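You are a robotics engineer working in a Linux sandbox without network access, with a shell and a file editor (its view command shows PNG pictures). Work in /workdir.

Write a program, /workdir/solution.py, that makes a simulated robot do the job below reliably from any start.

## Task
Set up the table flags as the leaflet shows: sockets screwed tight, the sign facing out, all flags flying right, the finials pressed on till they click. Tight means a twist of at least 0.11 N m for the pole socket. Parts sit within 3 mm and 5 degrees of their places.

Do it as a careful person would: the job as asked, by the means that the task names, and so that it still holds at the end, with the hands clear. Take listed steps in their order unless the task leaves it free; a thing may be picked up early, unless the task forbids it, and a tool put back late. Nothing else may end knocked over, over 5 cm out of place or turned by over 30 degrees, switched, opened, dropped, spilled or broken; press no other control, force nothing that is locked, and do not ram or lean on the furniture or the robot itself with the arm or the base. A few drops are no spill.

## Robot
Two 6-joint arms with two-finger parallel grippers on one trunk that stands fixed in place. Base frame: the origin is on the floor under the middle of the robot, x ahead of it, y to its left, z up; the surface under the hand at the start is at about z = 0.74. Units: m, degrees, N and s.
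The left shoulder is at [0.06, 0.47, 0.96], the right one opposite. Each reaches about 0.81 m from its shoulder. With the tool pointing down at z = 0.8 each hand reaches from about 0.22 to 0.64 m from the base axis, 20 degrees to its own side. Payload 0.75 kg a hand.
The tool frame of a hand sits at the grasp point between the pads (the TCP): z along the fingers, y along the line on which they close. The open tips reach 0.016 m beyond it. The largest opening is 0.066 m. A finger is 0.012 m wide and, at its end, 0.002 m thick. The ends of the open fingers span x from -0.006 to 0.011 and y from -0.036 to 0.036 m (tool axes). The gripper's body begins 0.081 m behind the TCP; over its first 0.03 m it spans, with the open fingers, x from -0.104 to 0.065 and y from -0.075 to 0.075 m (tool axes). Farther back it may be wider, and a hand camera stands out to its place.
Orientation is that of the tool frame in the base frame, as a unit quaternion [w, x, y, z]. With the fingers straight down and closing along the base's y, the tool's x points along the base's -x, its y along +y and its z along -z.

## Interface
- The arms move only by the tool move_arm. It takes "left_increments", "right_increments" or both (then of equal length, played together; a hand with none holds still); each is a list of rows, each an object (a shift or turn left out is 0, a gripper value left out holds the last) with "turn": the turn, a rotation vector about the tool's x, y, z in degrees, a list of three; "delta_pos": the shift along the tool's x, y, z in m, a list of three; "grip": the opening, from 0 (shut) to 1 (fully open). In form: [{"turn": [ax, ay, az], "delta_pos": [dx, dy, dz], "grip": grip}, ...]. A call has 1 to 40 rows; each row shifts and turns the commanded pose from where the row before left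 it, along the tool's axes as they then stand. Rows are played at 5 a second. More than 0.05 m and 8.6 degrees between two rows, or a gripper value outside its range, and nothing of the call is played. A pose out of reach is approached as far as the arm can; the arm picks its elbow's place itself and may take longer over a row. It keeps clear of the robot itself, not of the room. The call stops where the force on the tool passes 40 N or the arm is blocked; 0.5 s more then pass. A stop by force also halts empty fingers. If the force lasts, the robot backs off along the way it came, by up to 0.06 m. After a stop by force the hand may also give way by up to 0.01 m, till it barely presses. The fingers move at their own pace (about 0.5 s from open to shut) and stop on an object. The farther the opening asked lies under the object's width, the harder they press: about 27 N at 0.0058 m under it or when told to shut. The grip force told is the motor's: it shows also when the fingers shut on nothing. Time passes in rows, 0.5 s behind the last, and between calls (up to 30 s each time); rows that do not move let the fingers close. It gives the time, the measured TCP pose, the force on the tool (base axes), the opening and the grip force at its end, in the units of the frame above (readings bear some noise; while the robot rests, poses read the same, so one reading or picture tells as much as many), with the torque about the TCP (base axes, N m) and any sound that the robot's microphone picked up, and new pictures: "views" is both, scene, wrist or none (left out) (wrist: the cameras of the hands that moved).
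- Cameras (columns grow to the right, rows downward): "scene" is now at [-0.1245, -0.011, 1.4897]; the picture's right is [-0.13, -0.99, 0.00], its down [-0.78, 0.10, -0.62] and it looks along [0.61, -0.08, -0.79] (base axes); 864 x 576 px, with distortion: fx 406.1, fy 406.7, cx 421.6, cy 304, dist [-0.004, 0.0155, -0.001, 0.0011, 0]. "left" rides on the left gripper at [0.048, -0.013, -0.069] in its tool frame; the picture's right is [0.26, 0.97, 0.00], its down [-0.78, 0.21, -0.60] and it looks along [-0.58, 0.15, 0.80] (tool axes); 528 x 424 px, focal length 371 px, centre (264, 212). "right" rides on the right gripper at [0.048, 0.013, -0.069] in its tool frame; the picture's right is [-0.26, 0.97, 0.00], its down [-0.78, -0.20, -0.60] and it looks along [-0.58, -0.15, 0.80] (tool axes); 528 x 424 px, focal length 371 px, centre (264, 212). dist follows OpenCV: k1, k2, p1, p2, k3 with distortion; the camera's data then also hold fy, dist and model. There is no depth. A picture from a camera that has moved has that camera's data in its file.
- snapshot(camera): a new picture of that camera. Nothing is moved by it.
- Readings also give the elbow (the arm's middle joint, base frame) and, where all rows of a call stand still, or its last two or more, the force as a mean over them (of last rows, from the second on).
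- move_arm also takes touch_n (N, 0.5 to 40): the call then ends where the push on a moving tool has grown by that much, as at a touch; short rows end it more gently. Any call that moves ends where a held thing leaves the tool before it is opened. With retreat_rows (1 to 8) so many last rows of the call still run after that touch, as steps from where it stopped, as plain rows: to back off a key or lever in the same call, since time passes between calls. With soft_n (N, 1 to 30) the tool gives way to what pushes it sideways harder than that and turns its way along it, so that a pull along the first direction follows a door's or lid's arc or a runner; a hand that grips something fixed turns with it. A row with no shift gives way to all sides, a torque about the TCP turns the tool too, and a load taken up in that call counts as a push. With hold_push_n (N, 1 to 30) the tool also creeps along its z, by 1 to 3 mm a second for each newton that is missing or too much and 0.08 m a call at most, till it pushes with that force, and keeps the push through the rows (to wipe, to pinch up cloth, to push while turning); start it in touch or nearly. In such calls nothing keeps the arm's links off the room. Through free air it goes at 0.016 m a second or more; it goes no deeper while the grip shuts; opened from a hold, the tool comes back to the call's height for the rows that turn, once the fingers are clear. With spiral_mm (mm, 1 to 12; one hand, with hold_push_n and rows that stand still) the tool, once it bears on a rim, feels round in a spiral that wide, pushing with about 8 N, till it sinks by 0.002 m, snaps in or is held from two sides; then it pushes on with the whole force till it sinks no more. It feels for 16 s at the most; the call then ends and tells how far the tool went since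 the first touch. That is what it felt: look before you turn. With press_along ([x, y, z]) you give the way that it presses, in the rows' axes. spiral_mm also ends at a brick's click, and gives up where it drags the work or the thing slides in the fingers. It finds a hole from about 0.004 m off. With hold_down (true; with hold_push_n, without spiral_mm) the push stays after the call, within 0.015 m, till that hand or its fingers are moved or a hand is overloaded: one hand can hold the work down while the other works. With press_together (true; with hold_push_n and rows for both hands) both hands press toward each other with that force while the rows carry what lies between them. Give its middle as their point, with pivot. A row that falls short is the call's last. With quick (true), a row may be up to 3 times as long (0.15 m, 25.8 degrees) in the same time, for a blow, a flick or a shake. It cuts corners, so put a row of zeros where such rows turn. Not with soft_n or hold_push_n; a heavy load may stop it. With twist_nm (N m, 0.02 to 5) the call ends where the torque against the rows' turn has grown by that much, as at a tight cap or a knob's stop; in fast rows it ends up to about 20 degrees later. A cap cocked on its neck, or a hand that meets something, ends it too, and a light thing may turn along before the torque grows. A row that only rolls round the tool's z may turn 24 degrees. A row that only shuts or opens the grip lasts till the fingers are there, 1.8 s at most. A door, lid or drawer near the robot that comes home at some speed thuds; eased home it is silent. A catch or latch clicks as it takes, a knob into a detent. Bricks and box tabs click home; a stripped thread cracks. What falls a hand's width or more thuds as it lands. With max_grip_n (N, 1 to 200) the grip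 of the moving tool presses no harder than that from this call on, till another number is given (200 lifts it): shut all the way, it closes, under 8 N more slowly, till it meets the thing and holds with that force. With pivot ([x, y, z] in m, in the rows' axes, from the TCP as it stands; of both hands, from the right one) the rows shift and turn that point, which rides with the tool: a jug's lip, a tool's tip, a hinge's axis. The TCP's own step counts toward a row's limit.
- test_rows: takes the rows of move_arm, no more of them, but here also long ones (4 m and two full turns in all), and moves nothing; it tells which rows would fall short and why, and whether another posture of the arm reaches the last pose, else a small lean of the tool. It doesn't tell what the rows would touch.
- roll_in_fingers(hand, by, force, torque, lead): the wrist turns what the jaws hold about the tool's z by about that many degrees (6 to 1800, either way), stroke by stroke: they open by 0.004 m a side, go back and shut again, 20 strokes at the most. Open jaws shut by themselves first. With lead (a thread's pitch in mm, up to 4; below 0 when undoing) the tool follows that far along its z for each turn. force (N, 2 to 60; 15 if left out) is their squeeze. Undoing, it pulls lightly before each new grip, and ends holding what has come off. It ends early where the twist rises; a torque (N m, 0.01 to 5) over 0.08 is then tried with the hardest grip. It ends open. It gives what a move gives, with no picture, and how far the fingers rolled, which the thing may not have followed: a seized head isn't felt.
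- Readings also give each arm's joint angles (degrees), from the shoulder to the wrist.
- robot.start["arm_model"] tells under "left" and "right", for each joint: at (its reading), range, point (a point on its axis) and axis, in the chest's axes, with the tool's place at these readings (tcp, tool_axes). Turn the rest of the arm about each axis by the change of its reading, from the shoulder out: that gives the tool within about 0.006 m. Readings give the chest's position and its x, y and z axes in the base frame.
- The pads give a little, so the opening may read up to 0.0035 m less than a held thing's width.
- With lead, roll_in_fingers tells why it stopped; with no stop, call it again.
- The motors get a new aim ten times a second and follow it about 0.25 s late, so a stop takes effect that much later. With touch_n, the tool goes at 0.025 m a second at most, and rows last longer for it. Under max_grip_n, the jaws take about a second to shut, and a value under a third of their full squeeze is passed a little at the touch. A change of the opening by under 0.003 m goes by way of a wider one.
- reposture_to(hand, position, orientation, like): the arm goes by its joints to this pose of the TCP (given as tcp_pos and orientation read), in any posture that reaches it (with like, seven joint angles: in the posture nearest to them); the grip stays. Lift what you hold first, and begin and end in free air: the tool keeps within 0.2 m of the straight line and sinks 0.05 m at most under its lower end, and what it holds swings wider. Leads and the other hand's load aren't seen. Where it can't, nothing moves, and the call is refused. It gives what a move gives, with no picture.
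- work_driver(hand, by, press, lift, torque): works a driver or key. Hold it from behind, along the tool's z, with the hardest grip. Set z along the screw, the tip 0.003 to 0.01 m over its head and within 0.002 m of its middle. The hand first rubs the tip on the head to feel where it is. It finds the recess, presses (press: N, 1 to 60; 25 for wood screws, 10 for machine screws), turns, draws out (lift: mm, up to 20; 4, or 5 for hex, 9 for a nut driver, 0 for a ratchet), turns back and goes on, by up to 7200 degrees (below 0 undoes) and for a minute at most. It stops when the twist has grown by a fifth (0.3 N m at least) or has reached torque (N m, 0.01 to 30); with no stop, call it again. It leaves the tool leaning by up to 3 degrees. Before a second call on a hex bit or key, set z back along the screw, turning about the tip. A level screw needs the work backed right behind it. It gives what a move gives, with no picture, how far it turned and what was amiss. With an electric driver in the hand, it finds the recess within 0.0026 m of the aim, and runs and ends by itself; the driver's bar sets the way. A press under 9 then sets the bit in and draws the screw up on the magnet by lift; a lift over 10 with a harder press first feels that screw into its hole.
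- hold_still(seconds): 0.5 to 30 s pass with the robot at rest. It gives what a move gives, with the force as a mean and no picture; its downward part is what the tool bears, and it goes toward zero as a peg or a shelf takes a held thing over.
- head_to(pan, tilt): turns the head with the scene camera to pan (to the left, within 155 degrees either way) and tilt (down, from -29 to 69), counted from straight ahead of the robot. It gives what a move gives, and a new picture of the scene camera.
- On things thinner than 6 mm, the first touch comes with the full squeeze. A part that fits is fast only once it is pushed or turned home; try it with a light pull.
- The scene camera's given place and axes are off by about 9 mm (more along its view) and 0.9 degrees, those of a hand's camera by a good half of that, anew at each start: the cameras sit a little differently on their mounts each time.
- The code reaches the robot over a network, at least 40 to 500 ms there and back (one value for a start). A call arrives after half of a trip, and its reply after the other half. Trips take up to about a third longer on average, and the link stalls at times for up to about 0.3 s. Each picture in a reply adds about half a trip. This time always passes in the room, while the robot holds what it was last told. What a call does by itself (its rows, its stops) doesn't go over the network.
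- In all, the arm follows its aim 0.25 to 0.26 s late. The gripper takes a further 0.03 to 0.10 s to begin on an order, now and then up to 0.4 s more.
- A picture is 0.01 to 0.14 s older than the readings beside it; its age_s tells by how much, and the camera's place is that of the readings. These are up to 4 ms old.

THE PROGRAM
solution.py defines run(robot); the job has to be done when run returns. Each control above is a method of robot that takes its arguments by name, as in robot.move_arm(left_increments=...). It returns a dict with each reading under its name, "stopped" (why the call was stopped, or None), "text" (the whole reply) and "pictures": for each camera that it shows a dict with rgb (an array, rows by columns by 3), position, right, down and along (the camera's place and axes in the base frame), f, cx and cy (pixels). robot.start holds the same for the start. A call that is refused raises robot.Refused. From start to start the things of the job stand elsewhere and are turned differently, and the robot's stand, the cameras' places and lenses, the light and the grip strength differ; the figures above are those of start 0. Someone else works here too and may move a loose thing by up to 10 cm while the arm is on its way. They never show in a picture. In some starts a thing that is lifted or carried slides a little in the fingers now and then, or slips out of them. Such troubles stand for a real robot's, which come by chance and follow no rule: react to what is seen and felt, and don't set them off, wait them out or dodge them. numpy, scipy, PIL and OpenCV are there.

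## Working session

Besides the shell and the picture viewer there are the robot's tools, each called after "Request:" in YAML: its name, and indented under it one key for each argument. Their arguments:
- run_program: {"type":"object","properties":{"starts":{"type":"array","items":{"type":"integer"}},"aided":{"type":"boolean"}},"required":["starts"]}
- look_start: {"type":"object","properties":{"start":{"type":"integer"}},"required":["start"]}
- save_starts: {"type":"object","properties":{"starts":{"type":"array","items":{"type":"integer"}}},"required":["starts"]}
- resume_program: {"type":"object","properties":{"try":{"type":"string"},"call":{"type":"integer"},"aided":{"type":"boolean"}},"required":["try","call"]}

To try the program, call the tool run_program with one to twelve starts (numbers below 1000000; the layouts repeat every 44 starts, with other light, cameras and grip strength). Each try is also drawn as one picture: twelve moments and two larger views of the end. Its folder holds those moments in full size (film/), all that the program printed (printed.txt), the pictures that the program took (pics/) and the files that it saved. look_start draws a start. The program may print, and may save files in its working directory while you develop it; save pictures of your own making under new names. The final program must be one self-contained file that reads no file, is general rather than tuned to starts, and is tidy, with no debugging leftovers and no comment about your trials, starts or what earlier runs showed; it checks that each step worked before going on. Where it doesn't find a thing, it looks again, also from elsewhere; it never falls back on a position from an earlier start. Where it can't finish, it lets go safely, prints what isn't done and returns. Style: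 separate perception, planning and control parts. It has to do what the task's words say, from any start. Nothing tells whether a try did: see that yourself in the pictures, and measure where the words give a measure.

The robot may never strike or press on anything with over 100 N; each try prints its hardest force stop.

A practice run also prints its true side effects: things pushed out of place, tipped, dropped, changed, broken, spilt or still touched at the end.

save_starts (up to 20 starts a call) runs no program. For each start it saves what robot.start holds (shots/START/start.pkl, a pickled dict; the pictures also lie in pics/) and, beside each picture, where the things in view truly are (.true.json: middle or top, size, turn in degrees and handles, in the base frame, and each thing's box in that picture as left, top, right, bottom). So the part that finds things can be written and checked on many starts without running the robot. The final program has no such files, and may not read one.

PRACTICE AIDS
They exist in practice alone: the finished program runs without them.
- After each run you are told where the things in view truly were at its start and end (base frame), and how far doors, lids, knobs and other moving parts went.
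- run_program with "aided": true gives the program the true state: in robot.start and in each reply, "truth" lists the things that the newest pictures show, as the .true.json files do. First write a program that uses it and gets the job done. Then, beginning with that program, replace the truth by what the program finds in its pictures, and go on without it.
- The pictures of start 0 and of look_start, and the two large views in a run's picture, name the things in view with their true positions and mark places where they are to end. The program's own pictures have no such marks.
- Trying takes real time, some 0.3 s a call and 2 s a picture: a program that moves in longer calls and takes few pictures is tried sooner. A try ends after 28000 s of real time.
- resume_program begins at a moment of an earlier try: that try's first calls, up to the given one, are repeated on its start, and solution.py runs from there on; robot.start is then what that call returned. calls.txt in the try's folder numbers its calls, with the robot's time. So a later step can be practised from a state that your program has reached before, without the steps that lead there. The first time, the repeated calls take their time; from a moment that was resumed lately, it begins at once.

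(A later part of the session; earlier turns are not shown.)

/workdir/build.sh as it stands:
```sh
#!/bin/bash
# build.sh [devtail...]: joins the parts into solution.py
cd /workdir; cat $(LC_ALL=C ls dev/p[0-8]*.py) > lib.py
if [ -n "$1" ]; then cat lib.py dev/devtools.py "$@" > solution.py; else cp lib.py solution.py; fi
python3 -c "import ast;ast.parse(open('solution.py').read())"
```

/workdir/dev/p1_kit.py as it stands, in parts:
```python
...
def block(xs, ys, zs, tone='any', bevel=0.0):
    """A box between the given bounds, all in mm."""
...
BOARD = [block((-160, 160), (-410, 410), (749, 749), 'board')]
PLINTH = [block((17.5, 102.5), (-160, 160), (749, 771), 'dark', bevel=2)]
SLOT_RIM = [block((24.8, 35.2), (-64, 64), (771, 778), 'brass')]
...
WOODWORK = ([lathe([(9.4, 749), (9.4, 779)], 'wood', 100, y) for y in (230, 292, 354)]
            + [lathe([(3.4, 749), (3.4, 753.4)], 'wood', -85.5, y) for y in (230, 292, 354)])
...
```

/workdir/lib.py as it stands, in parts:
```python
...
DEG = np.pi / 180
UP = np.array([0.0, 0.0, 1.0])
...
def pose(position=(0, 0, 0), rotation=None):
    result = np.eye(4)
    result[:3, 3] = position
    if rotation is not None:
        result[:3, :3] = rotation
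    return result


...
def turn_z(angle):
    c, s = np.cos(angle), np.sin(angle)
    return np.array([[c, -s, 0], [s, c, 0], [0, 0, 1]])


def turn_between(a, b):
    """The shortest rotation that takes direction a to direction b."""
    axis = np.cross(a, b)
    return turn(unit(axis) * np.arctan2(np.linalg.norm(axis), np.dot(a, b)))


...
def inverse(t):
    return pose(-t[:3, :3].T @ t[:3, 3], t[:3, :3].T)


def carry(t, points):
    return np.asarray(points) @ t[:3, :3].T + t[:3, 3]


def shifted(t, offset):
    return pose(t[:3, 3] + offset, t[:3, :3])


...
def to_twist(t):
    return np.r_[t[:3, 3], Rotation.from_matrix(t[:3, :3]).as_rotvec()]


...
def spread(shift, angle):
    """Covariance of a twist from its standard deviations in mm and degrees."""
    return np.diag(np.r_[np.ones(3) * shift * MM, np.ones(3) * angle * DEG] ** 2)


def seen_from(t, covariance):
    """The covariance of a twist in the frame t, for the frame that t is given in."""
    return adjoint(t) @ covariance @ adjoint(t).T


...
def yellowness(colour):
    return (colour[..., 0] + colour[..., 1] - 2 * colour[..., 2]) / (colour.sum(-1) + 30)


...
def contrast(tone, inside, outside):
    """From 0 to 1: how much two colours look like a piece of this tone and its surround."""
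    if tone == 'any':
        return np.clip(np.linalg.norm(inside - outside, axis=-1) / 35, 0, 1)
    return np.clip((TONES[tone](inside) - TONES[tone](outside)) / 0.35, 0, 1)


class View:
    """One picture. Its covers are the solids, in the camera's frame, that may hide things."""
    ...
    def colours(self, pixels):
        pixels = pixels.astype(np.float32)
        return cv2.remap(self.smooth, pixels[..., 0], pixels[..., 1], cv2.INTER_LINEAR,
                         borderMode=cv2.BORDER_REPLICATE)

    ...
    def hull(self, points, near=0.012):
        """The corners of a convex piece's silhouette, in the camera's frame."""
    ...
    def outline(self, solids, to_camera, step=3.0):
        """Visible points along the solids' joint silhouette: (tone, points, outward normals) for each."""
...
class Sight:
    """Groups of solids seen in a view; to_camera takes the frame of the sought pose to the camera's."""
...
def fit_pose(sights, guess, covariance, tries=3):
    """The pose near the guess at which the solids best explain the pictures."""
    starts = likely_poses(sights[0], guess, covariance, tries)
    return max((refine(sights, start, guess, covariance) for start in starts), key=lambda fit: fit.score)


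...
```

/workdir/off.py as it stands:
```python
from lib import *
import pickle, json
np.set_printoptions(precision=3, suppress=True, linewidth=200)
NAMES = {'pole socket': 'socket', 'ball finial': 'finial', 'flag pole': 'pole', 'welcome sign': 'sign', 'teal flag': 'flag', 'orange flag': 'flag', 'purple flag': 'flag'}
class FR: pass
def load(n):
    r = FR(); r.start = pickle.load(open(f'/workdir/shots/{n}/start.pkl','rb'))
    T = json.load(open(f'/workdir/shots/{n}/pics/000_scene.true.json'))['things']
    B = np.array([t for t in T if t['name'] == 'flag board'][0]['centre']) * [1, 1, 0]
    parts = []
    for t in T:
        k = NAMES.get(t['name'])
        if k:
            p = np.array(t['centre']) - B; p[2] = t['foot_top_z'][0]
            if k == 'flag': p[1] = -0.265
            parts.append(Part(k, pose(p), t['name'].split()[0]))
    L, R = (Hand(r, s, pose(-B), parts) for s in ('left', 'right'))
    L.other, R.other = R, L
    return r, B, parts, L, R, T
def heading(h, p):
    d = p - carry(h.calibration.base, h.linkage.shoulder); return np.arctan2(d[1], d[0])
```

View /workdir/v/a.png

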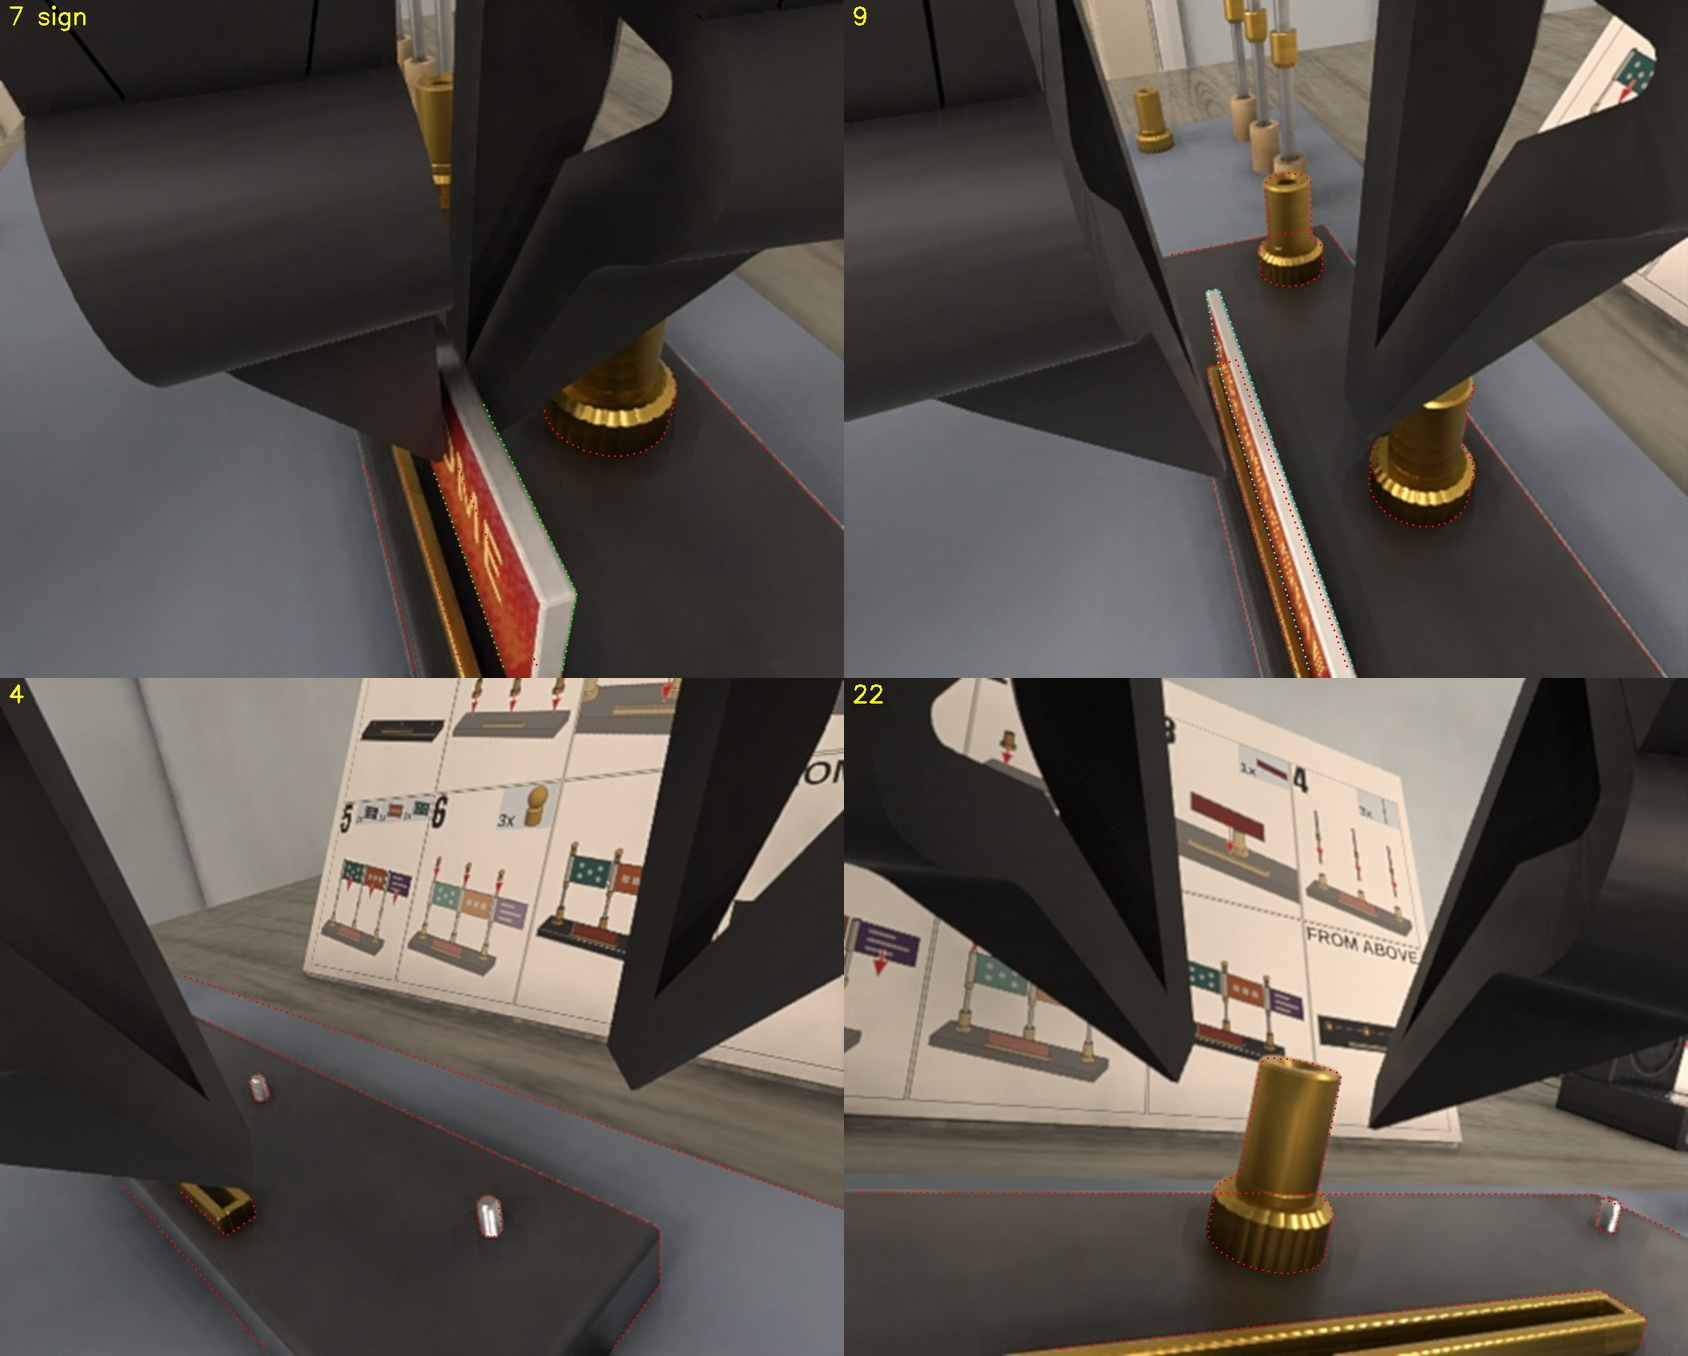

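```bash
cd /workdir
cat > dev/p2z_survey.py <<'EOF'


def find_board(view):
    """The board's pose in the base frame, from a picture of the scene camera, or None. Sets the view's pose."""
    pieces = [(BOARD, 1.0), (PLINTH, 1.0), (SLOT_RIM, 0.5)]
    best = -np.inf, None
    for x, y, yaw in product((0.35, 0.45, 0.55), (-0.2, -0.1, 0, 0.1), (-8, -4, 0, 4, 8)):
        where = pose([x, y, 0], turn_z(yaw * DEG))
        shifts = np.array(list(product(np.arange(-5, 5.1, 1), np.arange(-5, 5.1, 1), [0]))) * 0.01
        score = np.zeros(len(shifts))
        for solids, weight in pieces:
            for tone, points, normals in view.outline(solids, inverse(view.told) @ where, step=12.0):
                pixels = view.pixels(points + (shifts @ view.told[:3, :3])[:, None])
                edge = contrast(tone, view.colours(pixels - 4 * normals), view.colours(pixels + 4 * normals))
                score += weight * edge.mean(1)
        best = max(best, (score.max(), shifted(where, shifts[score.argmax()])), key=lambda entry: entry[0])
    guess = best[1]
    doubt = spread(np.array([8, 8, 1]), np.array([0.1, 0.1, 2.5])) + seen_from(inverse(guess) @ view.told, spread(9, 0.7))
    groups = [BOARD, PLINTH, SLOT_RIM] + [[solid] for solid in WOODWORK[:3]]
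    fit = fit_pose([Sight(view, groups, inverse(view.told))], guess, doubt, tries=4)
    view.fit = fit
    if fit.support < 0.4:
        return None
    view.pose = inverse(fit.pose) @ view.told
    level = turn_between(fit.pose[:3, 2], UP)
    origin = view.told[:3, 3] + level @ (fit.pose[:3, 3] - view.told[:3, 3])
    return pose(origin * [1, 1, 0], level @ fit.pose[:3, :3])
EOF
./build.sh; cat > t.py <<'EOF'
from off import *
import time
E=[]; S={}
def sil(v,solids):
    m=np.zeros(v.rgb.shape[:2],np.uint8)
    for s in solids:
        h=v.hull(carry(inverse(v.pose),s.points))
        cv2.fillConvexPoly(m,np.round(v.pixels(h)*16).astype(np.int32),1,shift=4)
    return cv2.erode(m,np.ones((3,3)))>0
for n in range(48):
    r,B,parts,L,R,T=load(n); v=View(r.start['pictures']['scene']); t0=time.time()
    b=find_board(v)
    if b is None: print(n,'FAIL',v.fit.support); continue
    E.append(np.r_[(b[:2,3]-B[:2])*1000,to_twist(b)[5]/DEG,v.fit.support,time.time()-t0])
    S.setdefault('board',[]).append(np.median(v.smooth[sil(v,BOARD)],0))
    for p in parts:
        sol=p.solids()
        for name,so in ([(p.colour,sol[1:]),('sleeve',sol[:1])] if p.kind=='flag' else [(p.kind,sol[:1] if p.kind=='pole' else sol)]):
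            m=sil(v,so)
            if m.any(): S.setdefault(name,[]).append(np.median(v.smooth[m],0))
    S.setdefault('cup',[]).append(np.median(v.smooth[sil(v,WOODWORK[:3])],0))
    S.setdefault('table',[]).append(np.median(v.smooth[sil(v,[block((-100,100),(430,480),(740,740))])],0))
    S.setdefault('holder',[]).append(np.median(v.smooth[sil(v,[block((-93,-77),(-120,-40),(749,756))])],0))
E=np.array(E); print(E.mean(0),E.std(0),np.abs(E).max(0),E.min(0))
for k,a in S.items():
    a=np.array(a); a=a[a.sum(1)>100]; hsv=cv2.cvtColor(a[None].astype(np.float32)/255,cv2.COLOR_RGB2HSV)[0]
    print(k,len(a),np.median(a,0).round(),'hsv',np.percentile(hsv,[5,50,95],axis=0).T.round(2).tolist(),'yel',np.percentile(yellowness(a),[2,10,50,98]).round(2))
EOF
python3 t.py | sed 's/0000[0-9]*//g; s/9999[0-9]*//g'
```

```text
[-0.462  2.766 -0.036  0.839  0.197] [8.35  7.765 0.542 0.04  0.023] [21.697 16.529  1.153  0.893  0.286] [-21.697 -16.529  -1.153   0.698   0.165]
board 48 [73. 77. 79.] hsv [[186.58, 210.29, 235.66], [0.04, 0.1, 0.17], [0.26, 0.31, 0.37]] yel [-0.11 -0.07 -0.04 -0.01]
pole 116 [65. 56. 34.] hsv [[36.47, 42.51, 52.89], [0.18, 0.49, 0.56], [0.19, 0.26, 0.31]] yel [0.03 0.24 0.3  0.35]
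teal 48 [24. 74. 72.] hsv [[172.2, 176.49, 181.19], [0.62, 0.68, 0.71], [0.24, 0.29, 0.37]] yel [-0.28 -0.26 -0.22 -0.18]
sleeve 144 [110. 108. 101.] hsv [[23.77, 42.38, 169.1], [0.02, 0.08, 0.16], [0.36, 0.44, 0.54]] yel [-0.02  0.01  0.04  0.09]
orange 48 [123.  67.  26.] hsv [[23.71, 25.41, 27.91], [0.73, 0.79, 0.81], [0.39, 0.48, 0.56]] yel [0.47 0.52 0.56 0.59]
purple 48 [63. 43. 76.] hsv [[263.3, 273.56, 286.6], [0.4, 0.44, 0.48], [0.25, 0.3, 0.38]] yel [-0.31 -0.27 -0.23 -0.16]
sign 48 [79. 40. 31.] hsv [[8.88, 10.49, 13.19], [0.54, 0.61, 0.66], [0.23, 0.31, 0.38]] yel [0.24 0.27 0.31 0.39]
socket 140 [64. 52. 23.] hsv [[37.94, 41.48, 48.15], [0.56, 0.64, 0.69], [0.21, 0.25, 0.3]] yel [0.35 0.37 0.4  0.46]
finial 144 [86. 71. 36.] hsv [[39.09, 42.46, 48.04], [0.51, 0.59, 0.65], [0.27, 0.34, 0.41]] yel [0.3  0.35 0.38 0.44]
cup 47 [77. 66. 49.] hsv [[31.96, 35.22, 42.52], [0.29, 0.36, 0.42], [0.24, 0.3, 0.38]] yel [0.15 0.16 0.2  0.25]
table 48 [78. 75. 65.] hsv [[35.7, 46.48, 71.72], [0.09, 0.16, 0.21], [0.25, 0.31, 0.35]] yel [0.02 0.06 0.09 0.11]
holder 48 [76. 44. 31.] hsv [[14.69, 17.04, 19.98], [0.51, 0.59, 0.64], [0.21, 0.3, 0.35]] yel [0.25 0.27 0.31 0.36]
```

```bash
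cd /workdir && ls && ls dev && wc -l dev/*.py
```

```text
__pycache__
base.py
build.sh
dev
eng.py
fing.py
fing2.py
fing3.py
geo1.py
geo2.py
geo3.py
kin.py
last.sh
lib.py
mont.py
off.py
pics
runs
shots
solution.py
start0
t.py
t2.py
tools_list.py
v
devtools.py
p0_geometry.py
p1_kit.py
p2_perception.py
p2z_survey.py
p3_planning.py
p3z_grasps.py
p4_control.py
p5_skills.py
x1.py
x2.py
x3.py
x4.py
x5.py
x6.py
x7.py
x8.py
x9.py
xbase.py
   63 dev/devtools.py
   98 dev/p0_geometry.py
  138 dev/p1_kit.py
  236 dev/p2_perception.py
   27 dev/p2z_survey.py
  239 dev/p3_planning.py
  145 dev/p3z_grasps.py
  253 dev/p4_control.py
  114 dev/p5_skills.py
   69 dev/x1.py
   26 dev/x2.py
   17 dev/x3.py
   51 dev/x4.py
   25 dev/x5.py
   16 dev/x6.py
   22 dev/x7.py
   16 dev/x8.py
   29 dev/x9.py
  109 dev/xbase.py
 1693 total
```

```bash
cd /workdir && cat dev/p0_geometry.py dev/p1_kit.py
```

```text
"""Sets up the table flags: sockets, sign, poles, flags and finials, in the leaflet's order.

Parts of the file: geometry, the kit's shapes, perception, planning, control, the job.
Poses are 4 x 4 matrices in the board's frame: its origin is on the floor under the middle
of the board, x runs away from the robot, y to the left and z up. Lengths are in metres.
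"""
from dataclasses import dataclass, replace
from functools import cached_property
from itertools import product, takewhile

import cv2
import numpy as np
from scipy.linalg import block_diag
from scipy.spatial import ConvexHull
from scipy.spatial.distance import cdist
from scipy.spatial.transform import Rotation

# ======================================================================================
# Geometry
# ======================================================================================

MM = 0.001
DEG = np.pi / 180
UP = np.array([0.0, 0.0, 1.0])


def unit(v):
    return np.asarray(v, float) / (np.linalg.norm(v) + 1e-12)


def pose(position=(0, 0, 0), rotation=None):
    result = np.eye(4)
    result[:3, 3] = position
    if rotation is not None:
        result[:3, :3] = rotation
    return result


def turn(vector):
    return cv2.Rodrigues(np.array(vector, float))[0]


def turn_y(angle):
    c, s = np.cos(angle), np.sin(angle)
    return np.array([[c, 0, s], [0, 1, 0], [-s, 0, c]])


def turn_z(angle):
    c, s = np.cos(angle), np.sin(angle)
    return np.array([[c, -s, 0], [s, c, 0], [0, 0, 1]])


def turn_between(a, b):
    """The shortest rotation that takes direction a to direction b."""
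    axis = np.cross(a, b)
    return turn(unit(axis) * np.arctan2(np.linalg.norm(axis), np.dot(a, b)))


def angle_between(a, b):
    return np.arccos(np.clip(unit(a) @ unit(b), -1, 1))


def inverse(t):
    return pose(-t[:3, :3].T @ t[:3, 3], t[:3, :3].T)


def carry(t, points):
    return np.asarray(points) @ t[:3, :3].T + t[:3, 3]


def shifted(t, offset):
    return pose(t[:3, 3] + offset, t[:3, :3])


def from_twist(twist):
    return pose(twist[:3], turn(twist[3:]))


def to_twist(t):
    return np.r_[t[:3, 3], Rotation.from_matrix(t[:3, :3]).as_rotvec()]


def adjoint(t):
    """Maps a small twist given in the frame t to the frame that t is given in."""
    result = np.zeros((6, 6))
    result[:3, :3] = result[3:, 3:] = t[:3, :3]
    result[:3, 3:] = np.cross(t[:3, 3], t[:3, :3], axis=0)
    return result


def spread(shift, angle):
    """Covariance of a twist from its standard deviations in mm and degrees."""
    return np.diag(np.r_[np.ones(3) * shift * MM, np.ones(3) * angle * DEG] ** 2)


def seen_from(t, covariance):
    """The covariance of a twist in the frame t, for the frame that t is given in."""
    return adjoint(t) @ covariance @ adjoint(t).T


# ======================================================================================
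# The shapes of the kit and of the hand
# ======================================================================================

class Solid:
    """A convex piece, and how it stands out against what is round it in a picture."""

    def __init__(self, points, tone='any', origin=None):
        self.points, self.tone, self.origin = np.asarray(points, float), tone, origin

    @cached_property
    def planes(self):
        if self.origin:
            return self.origin[0].planes @ inverse(self.origin[1])
        return np.unique(ConvexHull(self.points, qhull_options='QJ').equations.round(4), axis=0)

    def at(self, where):
        return Solid(carry(where, self.points), self.tone, (self, where))


def block(xs, ys, zs, tone='any', bevel=0.0):
    """A box between the given bounds, all in mm."""
    corners = np.array(list(product(xs, ys, zs)), float)
    if bevel:
        inward = np.sign(corners.mean(0) - corners) * bevel
        corners = np.concatenate([corners + inward * (1 - axis) for axis in np.eye(3)])
    return Solid(corners * MM, tone)


def lathe(profile, tone='any', x=0.0, y=0.0):
    """An upright round piece from its (radius, height) pairs, all in mm."""
    around = np.arange(32) * np.pi / 16
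    rings = [np.c_[x + r * np.cos(around), y + r * np.sin(around), np.full(32, z)] for r, z in profile]
    return Solid(np.concatenate(rings) * MM, tone)


TABLE_Z, BOARD_Z, PLINTH_Z = 0.740, 0.749, 0.771
BOARD_HALF = np.array([0.16, 0.41])
STUDS = [np.array([0.074, y, PLINTH_Z]) for y in (0.125, 0.0, -0.125)]
STUD_HEIGHT = 0.010
SLOT = np.array([0.030, 0.0, PLINTH_Z])
SLOT_HEIGHT = 0.007
CUPS = [np.array([0.100, y, BOARD_Z]) for y in (0.230, 0.292, 0.354)]
CUP_HEIGHT = 0.030
SIGN_HOLDER = np.array([-0.085, -0.080, BOARD_Z])
FLAG_PEGS = [np.array([x, -0.265, BOARD_Z]) for x in (-0.050, 0.025, 0.100)]

BOARD = [block((-160, 160), (-410, 410), (749, 749), 'board')]
PLINTH = [block((17.5, 102.5), (-160, 160), (749, 771), 'dark', bevel=2)]
SLOT_RIM = [block((24.8, 35.2), (-64, 64), (771, 778), 'brass')]
STUD = [lathe([(2.9, 0), (2.9, 9), (1.9, 10)], 'bright')]
WOODWORK = ([lathe([(9.4, 749), (9.4, 779)], 'wood', 100, y) for y in (230, 292, 354)]
            + [lathe([(3.4, 749), (3.4, 753.4)], 'wood', -85.5, y) for y in (230, 292, 354)])

SHAPES = {
    'socket': [lathe([(13.4, 0), (13.9, 0.5), (13.9, 10.1), (11.7, 11.8)], 'brass'),
               lathe([(9.2, 5), (9.2, 41.3), (8.5, 42)], 'brass')],
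    'finial': [lathe([(7.1, 0), (7.1, 11.4), (5, 14)], 'brass'),
               lathe([(8.3 * np.cos(a), 20.4 + 8.3 * np.sin(a)) for a in np.linspace(-1.5, 1.5, 15)], 'brass')],
    'pole': [lathe([(5, 80.5), (6.9, 83.5), (6.9, 97.2)], 'brass'),
             lathe([(3.5, 0), (4, 0.5), (4, 179.5), (3.5, 180)])],
    'flag': [lathe([(7, 0), (7, 70)]), block((-1, 1), (-112, -5), (0, 70))],
    'sign': [block((-2, 2), (-60, 60), (0, 34))],
}
COLLAR = 0.0972
SHAPES['mast'] = SHAPES['flag'] + [solid.at(pose(-COLLAR * UP)) for solid in SHAPES['pole']]
HEIGHT = {'socket': 0.042, 'finial': 0.0287, 'pole': 0.180, 'flag': 0.070, 'sign': 0.034, 'mast': 0.180 - COLLAR}

FULL_OPENING = 0.066
FINGER = np.array([[9.4, 0, 14.9], [-0.6, 0, 14.9], [9.4, 1.77, 14.9], [-0.6, 1.77, 14.9], [22.8, 4.87, -35],
                   [-18.4, 4.87, -35], [19.3, 23.7, -35], [-8, 18, -35]]) * MM
KNUCKLE = block((-24, 28), (5, 30), (-62, -33)).points


def fingers(opening, piece=FINGER):
    """Both fingers in the tool's frame."""
    return [Solid((piece + [0, opening / 2, 0]) * [1, side, 1], 'dark') for side in (1, -1)]


def beads(*rows):
    """Spheres that stand in for a shape in clearance checks; a row is (xs, ys, zs, radius) in mm."""
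    return np.array([[*centre, row[3]] for row in rows for centre in product(*row[:3])], float) * MM


def carry_beads(where, spheres):
    return np.c_[carry(where, spheres[:, :3]), spheres[:, 3]]


BEADS = {
    'socket': beads(([-6, 6], [-6, 6], [6], 6.5), ([0], [0], [14, 21, 28, 34], 10)),
    'finial': beads(([0], [0], [6, 13, 20.4], 8.5)),
    'pole': beads(([0], [0], range(4, 180, 7), 4.5), ([0], [0], [85, 91], 7.5)),
    'flag': beads(([0], [0], range(7, 64, 8), 7.5), ([0], range(-109, -10, 12), range(3, 70, 16), 3)),
    'sign': beads(([0], range(-57, 58, 9), [3, 17, 31], 3)),
}
FINGER_BEADS = beads(([2, 7], [1], [12], 3), ([-2, 4, 10], [3.5], [2], 4), ([-6, 3, 12], [7], [-12], 6),
                     ([-9, 2, 13], [12], [-28], 9), ([-10, 14], [17], [-48], 14))
BODY_BEADS = beads(([0], range(-60, 61, 20), [-78], 21), ([-3], [0], [-110, -140, -170, -200], 32),
                   ([-50], [0], [-120], 20), ([-83], [0], [-118], 29), ([55], [-13, 13], [-77], 14),
                   ([35], [0], [-85], 12))
# Table, board, plinth, slot, sign holder, the leaflet (two steps), the things beside the board, the wall shelf.
FURNITURE = np.array([[(-200, -1200, 0), (800, 1200, 740)], [(-160, -410, 0), (160, 410, 749)],
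                      [(17.5, -160, 0), (102.5, 160, 771)], [(25, -64, 0), (35, 64, 778)],
                      [(-93, -122, 0), (-77, -38, 758)], [(170, -330, 0), (800, 330, 870)],
                      [(200, -330, 0), (800, 330, 1010)], [(150, -1200, 0), (800, -450, 1100)],
                      [(230, -1200, 1250), (800, 1200, 2000)]]) * MM
FIXED_BEADS = beads(([100], [230, 292, 354], [757, 770], 11), ([74], [-125, 0, 125], [777], 4),
                    ([-85.5], [230, 292, 354], [750], 4))


@dataclass(eq=False)
class Part:
    """A part of the kit. Its pose has the origin at its foot and z along its axis."""
    kind: str
    pose: np.ndarray
    colour: str = ''
    fitted: bool = False

    @property
    def foot(self):
        return self.pose[:3, 3]

    @property
    def axis(self):
        return self.pose[:3, 2]

    @property
    def top(self):
        return self.foot + HEIGHT[self.kind] * self.axis

    @property
    def upright(self):
        return self.axis[2] > 0.9

    def solids(self):
        return [solid.at(self.pose) for solid in SHAPES[self.kind]]
```

```bash
cd /workdir && cat dev/p2_perception.py dev/p2z_survey.py
```

```text
# ======================================================================================
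# Perception
# ======================================================================================

EDGE_BIAS = 0.3


def yellowness(colour):
    return (colour[..., 0] + colour[..., 1] - 2 * colour[..., 2]) / (colour.sum(-1) + 30)


def lightness(colour):
    return np.log(colour.sum(-1) + 30)


TONES = {
    'brass': lambda colour: 2 * yellowness(colour),
    'wood': lambda colour: 4 * yellowness(colour),
    'board': lambda colour: -6 * yellowness(colour),
    'bright': lightness,
    'dark': lambda colour: -lightness(colour),
}


def contrast(tone, inside, outside):
    """From 0 to 1: how much two colours look like a piece of this tone and its surround."""
    if tone == 'any':
        return np.clip(np.linalg.norm(inside - outside, axis=-1) / 35, 0, 1)
    return np.clip((TONES[tone](inside) - TONES[tone](outside)) / 0.35, 0, 1)


class View:
    """One picture. Its covers are the solids, in the camera's frame, that may hide things."""

    def __init__(self, picture):
        self.rgb = np.asarray(picture['rgb'])
        self.focal = np.array([picture['f'], picture.get('fy', picture['f'])])
        self.centre = np.array([picture['cx'], picture['cy']]) - 0.5
        if np.any(picture.get('dist', 0)):
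            lens = np.array([[self.focal[0], 0, self.centre[0]], [0, self.focal[1], self.centre[1]], [0, 0, 1]])
            self.rgb = cv2.undistort(self.rgb, lens, np.asarray(picture['dist'], float))
        self.smooth = cv2.GaussianBlur(self.rgb.astype(np.float32), (0, 0), 0.7)
        self.size = np.array(self.rgb.shape[1::-1])
        u, _, v = np.linalg.svd(np.c_[picture['right'], picture['down'], picture['along']])
        self.told = pose(picture['position'], u @ v)
        self.pose = self.told
        self.covers = []

    def pixels(self, points):
        return points[..., :2] / points[..., 2:] * self.focal + self.centre

    def colours(self, pixels):
        pixels = pixels.astype(np.float32)
        return cv2.remap(self.smooth, pixels[..., 0], pixels[..., 1], cv2.INTER_LINEAR,
                         borderMode=cv2.BORDER_REPLICATE)

    def on_level(self, pixels, z):
        """Where the rays through the pixels meet the level plane at height z."""
        flat = (np.asarray(pixels) - self.centre) / self.focal
        rays = np.concatenate([flat, np.ones(flat.shape[:-1] + (1,))], -1) @ self.pose[:3, :3].T
        return self.pose[:3, 3] + rays * ((z - self.pose[2, 3]) / np.minimum(rays[..., 2:], -1e-6))

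    def hull(self, points, near=0.012):
        """The corners of a convex piece's silhouette, in the camera's frame."""
        front = points[:, 2] > near
        if not front.any():
            return points[:0]
        if not front.all():
            a, b = points[front][:, None], points[~front][None]
            cut = a + (b - a) * (a[..., 2:] - near) / (a[..., 2:] - b[..., 2:])
            points = np.concatenate([points[front], cut.reshape(-1, 3)])
        return points[cv2.convexHull(self.pixels(points).astype(np.float32), returnPoints=False)[:, 0]]

    def hidden(self, points, margin=0.0008):
        result = np.zeros(len(points), bool)
        for cover in self.covers:
            slope = points @ cover.planes[:, :3].T
            crossing = (margin - cover.planes[:, 3]) / np.where(slope == 0, 1e-12, slope)
            enter = np.where(slope < 0, crossing, 0).max(1, initial=0)
            result |= enter < np.where(slope >= 0, crossing, 1).min(1, initial=1)
        return result

    def outline(self, solids, to_camera, step=3.0):
        """Visible points along the solids' joint silhouette: (tone, points, outward normals) for each."""
        hulls = [self.hull(carry(to_camera, solid.points)) for solid in solids]
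        rims = []
        for corners in hulls:
            pixels = self.pixels(corners)
            sides = np.roll(pixels, -1, 0) - pixels
            lengths = np.linalg.norm(sides, axis=1) + 1e-9
            rims.append((pixels, np.c_[sides[:, 1], -sides[:, 0]] / lengths[:, None], lengths))
        result = []
        for k, (corners, (_, normals, lengths)) in enumerate(zip(hulls, rims)):
            if len(corners) < 3:
                continue
            ends = np.r_[0, np.cumsum(lengths)]
            along = np.arange(step / 2, ends[-1], step)
            side = np.searchsorted(ends, along) - 1
            a, b = corners[side], np.roll(corners, -1, 0)[side]
            share = ((along - ends[side]) / lengths[side])[:, None]
            points = a + (b - a) * share * a[:, 2:] / (share * a[:, 2:] + (1 - share) * b[:, 2:])
            pixels = self.pixels(points)
            keep = ((pixels > 4) & (pixels < self.size - 5)).all(1) & (points[:, 2] > 0.02)
            points, pixels, normals = points[keep], pixels[keep], normals[side[keep]]
            keep = ~self.hidden(points)
            for j, (others, outward, _) in enumerate(rims):
                if j != k and len(others) >= 3:
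                    keep &= ((pixels + normals) @ outward.T - (others * outward).sum(1)).max(1) > 0
            if keep.any():
                result.append((solids[k].tone, points[keep], normals[keep]))
        return result

    def find_edges(self, tone, pixels, normals, reach):
        """For each outline point, the offset along its normal to the likeliest edge, and its weight."""
        steps = np.arange(-reach - 2, reach + 2.01, 0.5)
        line = pixels[:, None] + steps[:, None] * normals[:, None]
        aside = np.c_[-normals[:, 1], normals[:, 0]][:, None]
        colour = sum(self.colours(line + k * aside) for k in (-1, 0, 1)) / 3
        slope = np.linalg.norm(colour[:, 5:-3] - colour[:, 3:-5], axis=-1)
        peak = np.zeros(slope.shape, bool)
        peak[:, 1:-1] = (slope[:, 1:-1] >= slope[:, :-2]) & (slope[:, 1:-1] > slope[:, 2:])
        weight = peak * contrast(tone, colour[:, :-8], colour[:, 8:]) * slope / (slope + 6)
        steps = steps[4:-4]
        best = np.clip((weight * np.exp(-0.8 * (steps / reach) ** 2)).argmax(1), 1, len(steps) - 2)
        row = np.arange(len(pixels))
        before, at, after = (slope[row, best + k] for k in (-1, 0, 1))
        fine = np.clip(0.5 * (before - after) / (before - 2 * at + after - 1e-9), -1, 1)
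        return steps[best] + 0.5 * fine, weight[row, best]

    def motion(self, points):
        """Pixel shift of each point for a twist in the camera's frame: n x 2 x 6."""
        rows = np.zeros((len(points), 2, 3))
        rows[:, 0, 0], rows[:, 1, 1] = self.focal
        rows[:, :, 2] = -self.focal * points[:, :2] / points[:, 2:]
        rows /= points[:, 2, None, None]
        return np.concatenate([rows, np.cross(points[:, None], rows)], -1)


@dataclass
class Fit:
    """A fitted pose, its covariance in its own frame, and the share of the outline that edges bear out."""
    pose: np.ndarray
    covariance: np.ndarray
    support: float = 0.0
    points: int = 0
    score: float = -np.inf

    @property
    def good(self):
        return self.support > 0.35 and self.points >= 12


@dataclass
class Sight:
    """Groups of solids seen in a view; to_camera takes the frame of the sought pose to the camera's."""
    view: View
    groups: list
    to_camera: np.ndarray

    def outlines(self, where, step=3.0):
        return [piece for solids in self.groups for piece in self.view.outline(solids, self.to_camera @ where, step)]


def emphasis(count):
    """Long outlines must not outvote short ones, since their errors are not independent."""
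    return min(1.0, np.sqrt(50 / count))


def likely_poses(sight, guess, covariance, count):
    """Coarse search: shifts the outline over the picture as far as the covariance allows."""
    view, pieces = sight.view, sight.outlines(guess, step=6.0)
    if not pieces:
        return [guess]
    root = np.linalg.cholesky(covariance)
    points = np.concatenate([piece[1] for piece in pieces])
    normals = np.concatenate([piece[2] for piece in pieces])
    shift = view.motion(points) @ adjoint(sight.to_camera @ guess) @ root
    across = np.einsum('ni,nij->nj', normals, shift)
    power, modes = np.linalg.eigh(across.T @ across / len(points))
    size = np.sqrt(np.maximum(power, 1e-9))
    axes = [np.linspace(-3, 3, 2 * min(int(s * 1.2), most) + 1) if s > 0.85 else [0.0]
            for s, most in zip(size[::-1], (16, 14, 3, 1))]
    trials = np.array(list(product(*axes))) @ modes[:, ::-1][:, :4].T
    trials = trials[np.linalg.norm(trials, axis=1) < 3.6]
    score, first = -0.3 * (trials ** 2).sum(1), 0
    for tone, part, outward in pieces:
        pick = np.unique(np.linspace(0, len(part) - 1, 40).astype(int))
        moved = view.pixels(part[pick]) + np.einsum('nij,kj->kni', shift[first + pick], trials)
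        edge = contrast(tone, view.colours(moved - 2.5 * outward[pick]), view.colours(moved + 2.5 * outward[pick]))
        score += edge.mean(1) * len(part) * emphasis(2 * len(part))
        first += len(part)
    found = []
    for _ in range(count):
        best = trials[score.argmax()]
        found.append(guess @ from_twist(root @ best))
        score[(((trials - best) @ modes * size) ** 2).sum(1) < 25] = -np.inf
        if not np.isfinite(score).any():
            break
    return found


def refine(sights, start, guess, covariance, reaches=(7, 5, 3.5, 2.5, 2.5)):
    """Pulls the outlines onto the pictures' edges. A seventh unknown is how far blur swells an outline."""
    prior, where = block_diag(np.linalg.inv(covariance), 1 / EDGE_BIAS ** 2), start
    for reach in reaches:
        rows, offsets, weights, shares = [], [], [], []
        for sight in sights:
            to_camera = adjoint(sight.to_camera @ where)
            for tone, points, normals in sight.outlines(where):
                offset, weight = sight.view.find_edges(tone, sight.view.pixels(points), normals, reach)
                motion = np.einsum('ni,nij->nj', normals, sight.view.motion(points)) @ to_camera
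                rows.append(np.c_[motion, np.ones(len(points))])
                offsets.append(offset)
                weights.append(weight)
                shares.append(np.full(len(points), emphasis(len(points))))
        if not rows:
            return Fit(guess, covariance)
        rows, offsets, weights, shares = map(np.concatenate, (rows, offsets, weights, shares))
        away, step = np.r_[to_twist(inverse(guess) @ where), 0], np.zeros(7)
        for _ in range(4):
            left = offsets - rows @ step
            trust = weights * shares / (1 + (left / (0.3 * reach)) ** 2) ** 2 / (0.35 * reach) ** 2
            information = rows.T @ (rows * trust[:, None]) + prior
            step = np.linalg.solve(information, rows.T @ (trust * offsets) - prior @ away)
        where = where @ from_twist(step[:6])
    agree = np.minimum(weights / 0.35, 1) * np.exp(-0.5 * (offsets - rows @ step) ** 2)
    score = agree @ shares - 0.5 * (away + step) @ prior @ (away + step)
    return Fit(where, np.linalg.inv(information)[:6, :6], agree @ shares / shares.sum(), len(agree), score)


def fit_pose(sights, guess, covariance, tries=3):
    """The pose near the guess at which the solids best explain the pictures."""
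    starts = likely_poses(sights[0], guess, covariance, tries)
    return max((refine(sights, start, guess, covariance) for start in starts), key=lambda fit: fit.score)


def find_board(view):
    """The board's pose in the base frame, from a picture of the scene camera, or None. Sets the view's pose."""
    pieces = [(BOARD, 1.0), (PLINTH, 1.0), (SLOT_RIM, 0.5)]
    best = -np.inf, None
    for x, y, yaw in product((0.35, 0.45, 0.55), (-0.2, -0.1, 0, 0.1), (-8, -4, 0, 4, 8)):
        where = pose([x, y, 0], turn_z(yaw * DEG))
        shifts = np.array(list(product(np.arange(-5, 5.1, 1), np.arange(-5, 5.1, 1), [0]))) * 0.01
        score = np.zeros(len(shifts))
        for solids, weight in pieces:
            for tone, points, normals in view.outline(solids, inverse(view.told) @ where, step=12.0):
                pixels = view.pixels(points + (shifts @ view.told[:3, :3])[:, None])
                edge = contrast(tone, view.colours(pixels - 4 * normals), view.colours(pixels + 4 * normals))
                score += weight * edge.mean(1)
        best = max(best, (score.max(), shifted(where, shifts[score.argmax()])), key=lambda entry: entry[0])
    guess = best[1]
    doubt = spread(np.array([8, 8, 1]), np.array([0.1, 0.1, 2.5])) + seen_from(inverse(guess) @ view.told, spread(9, 0.7))
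    groups = [BOARD, PLINTH, SLOT_RIM] + [[solid] for solid in WOODWORK[:3]]
    fit = fit_pose([Sight(view, groups, inverse(view.told))], guess, doubt, tries=4)
    view.fit = fit
    if fit.support < 0.4:
        return None
    view.pose = inverse(fit.pose) @ view.told
    level = turn_between(fit.pose[:3, 2], UP)
    origin = view.told[:3, 3] + level @ (fit.pose[:3, 3] - view.told[:3, 3])
    return pose(origin * [1, 1, 0], level @ fit.pose[:3, :3])
```

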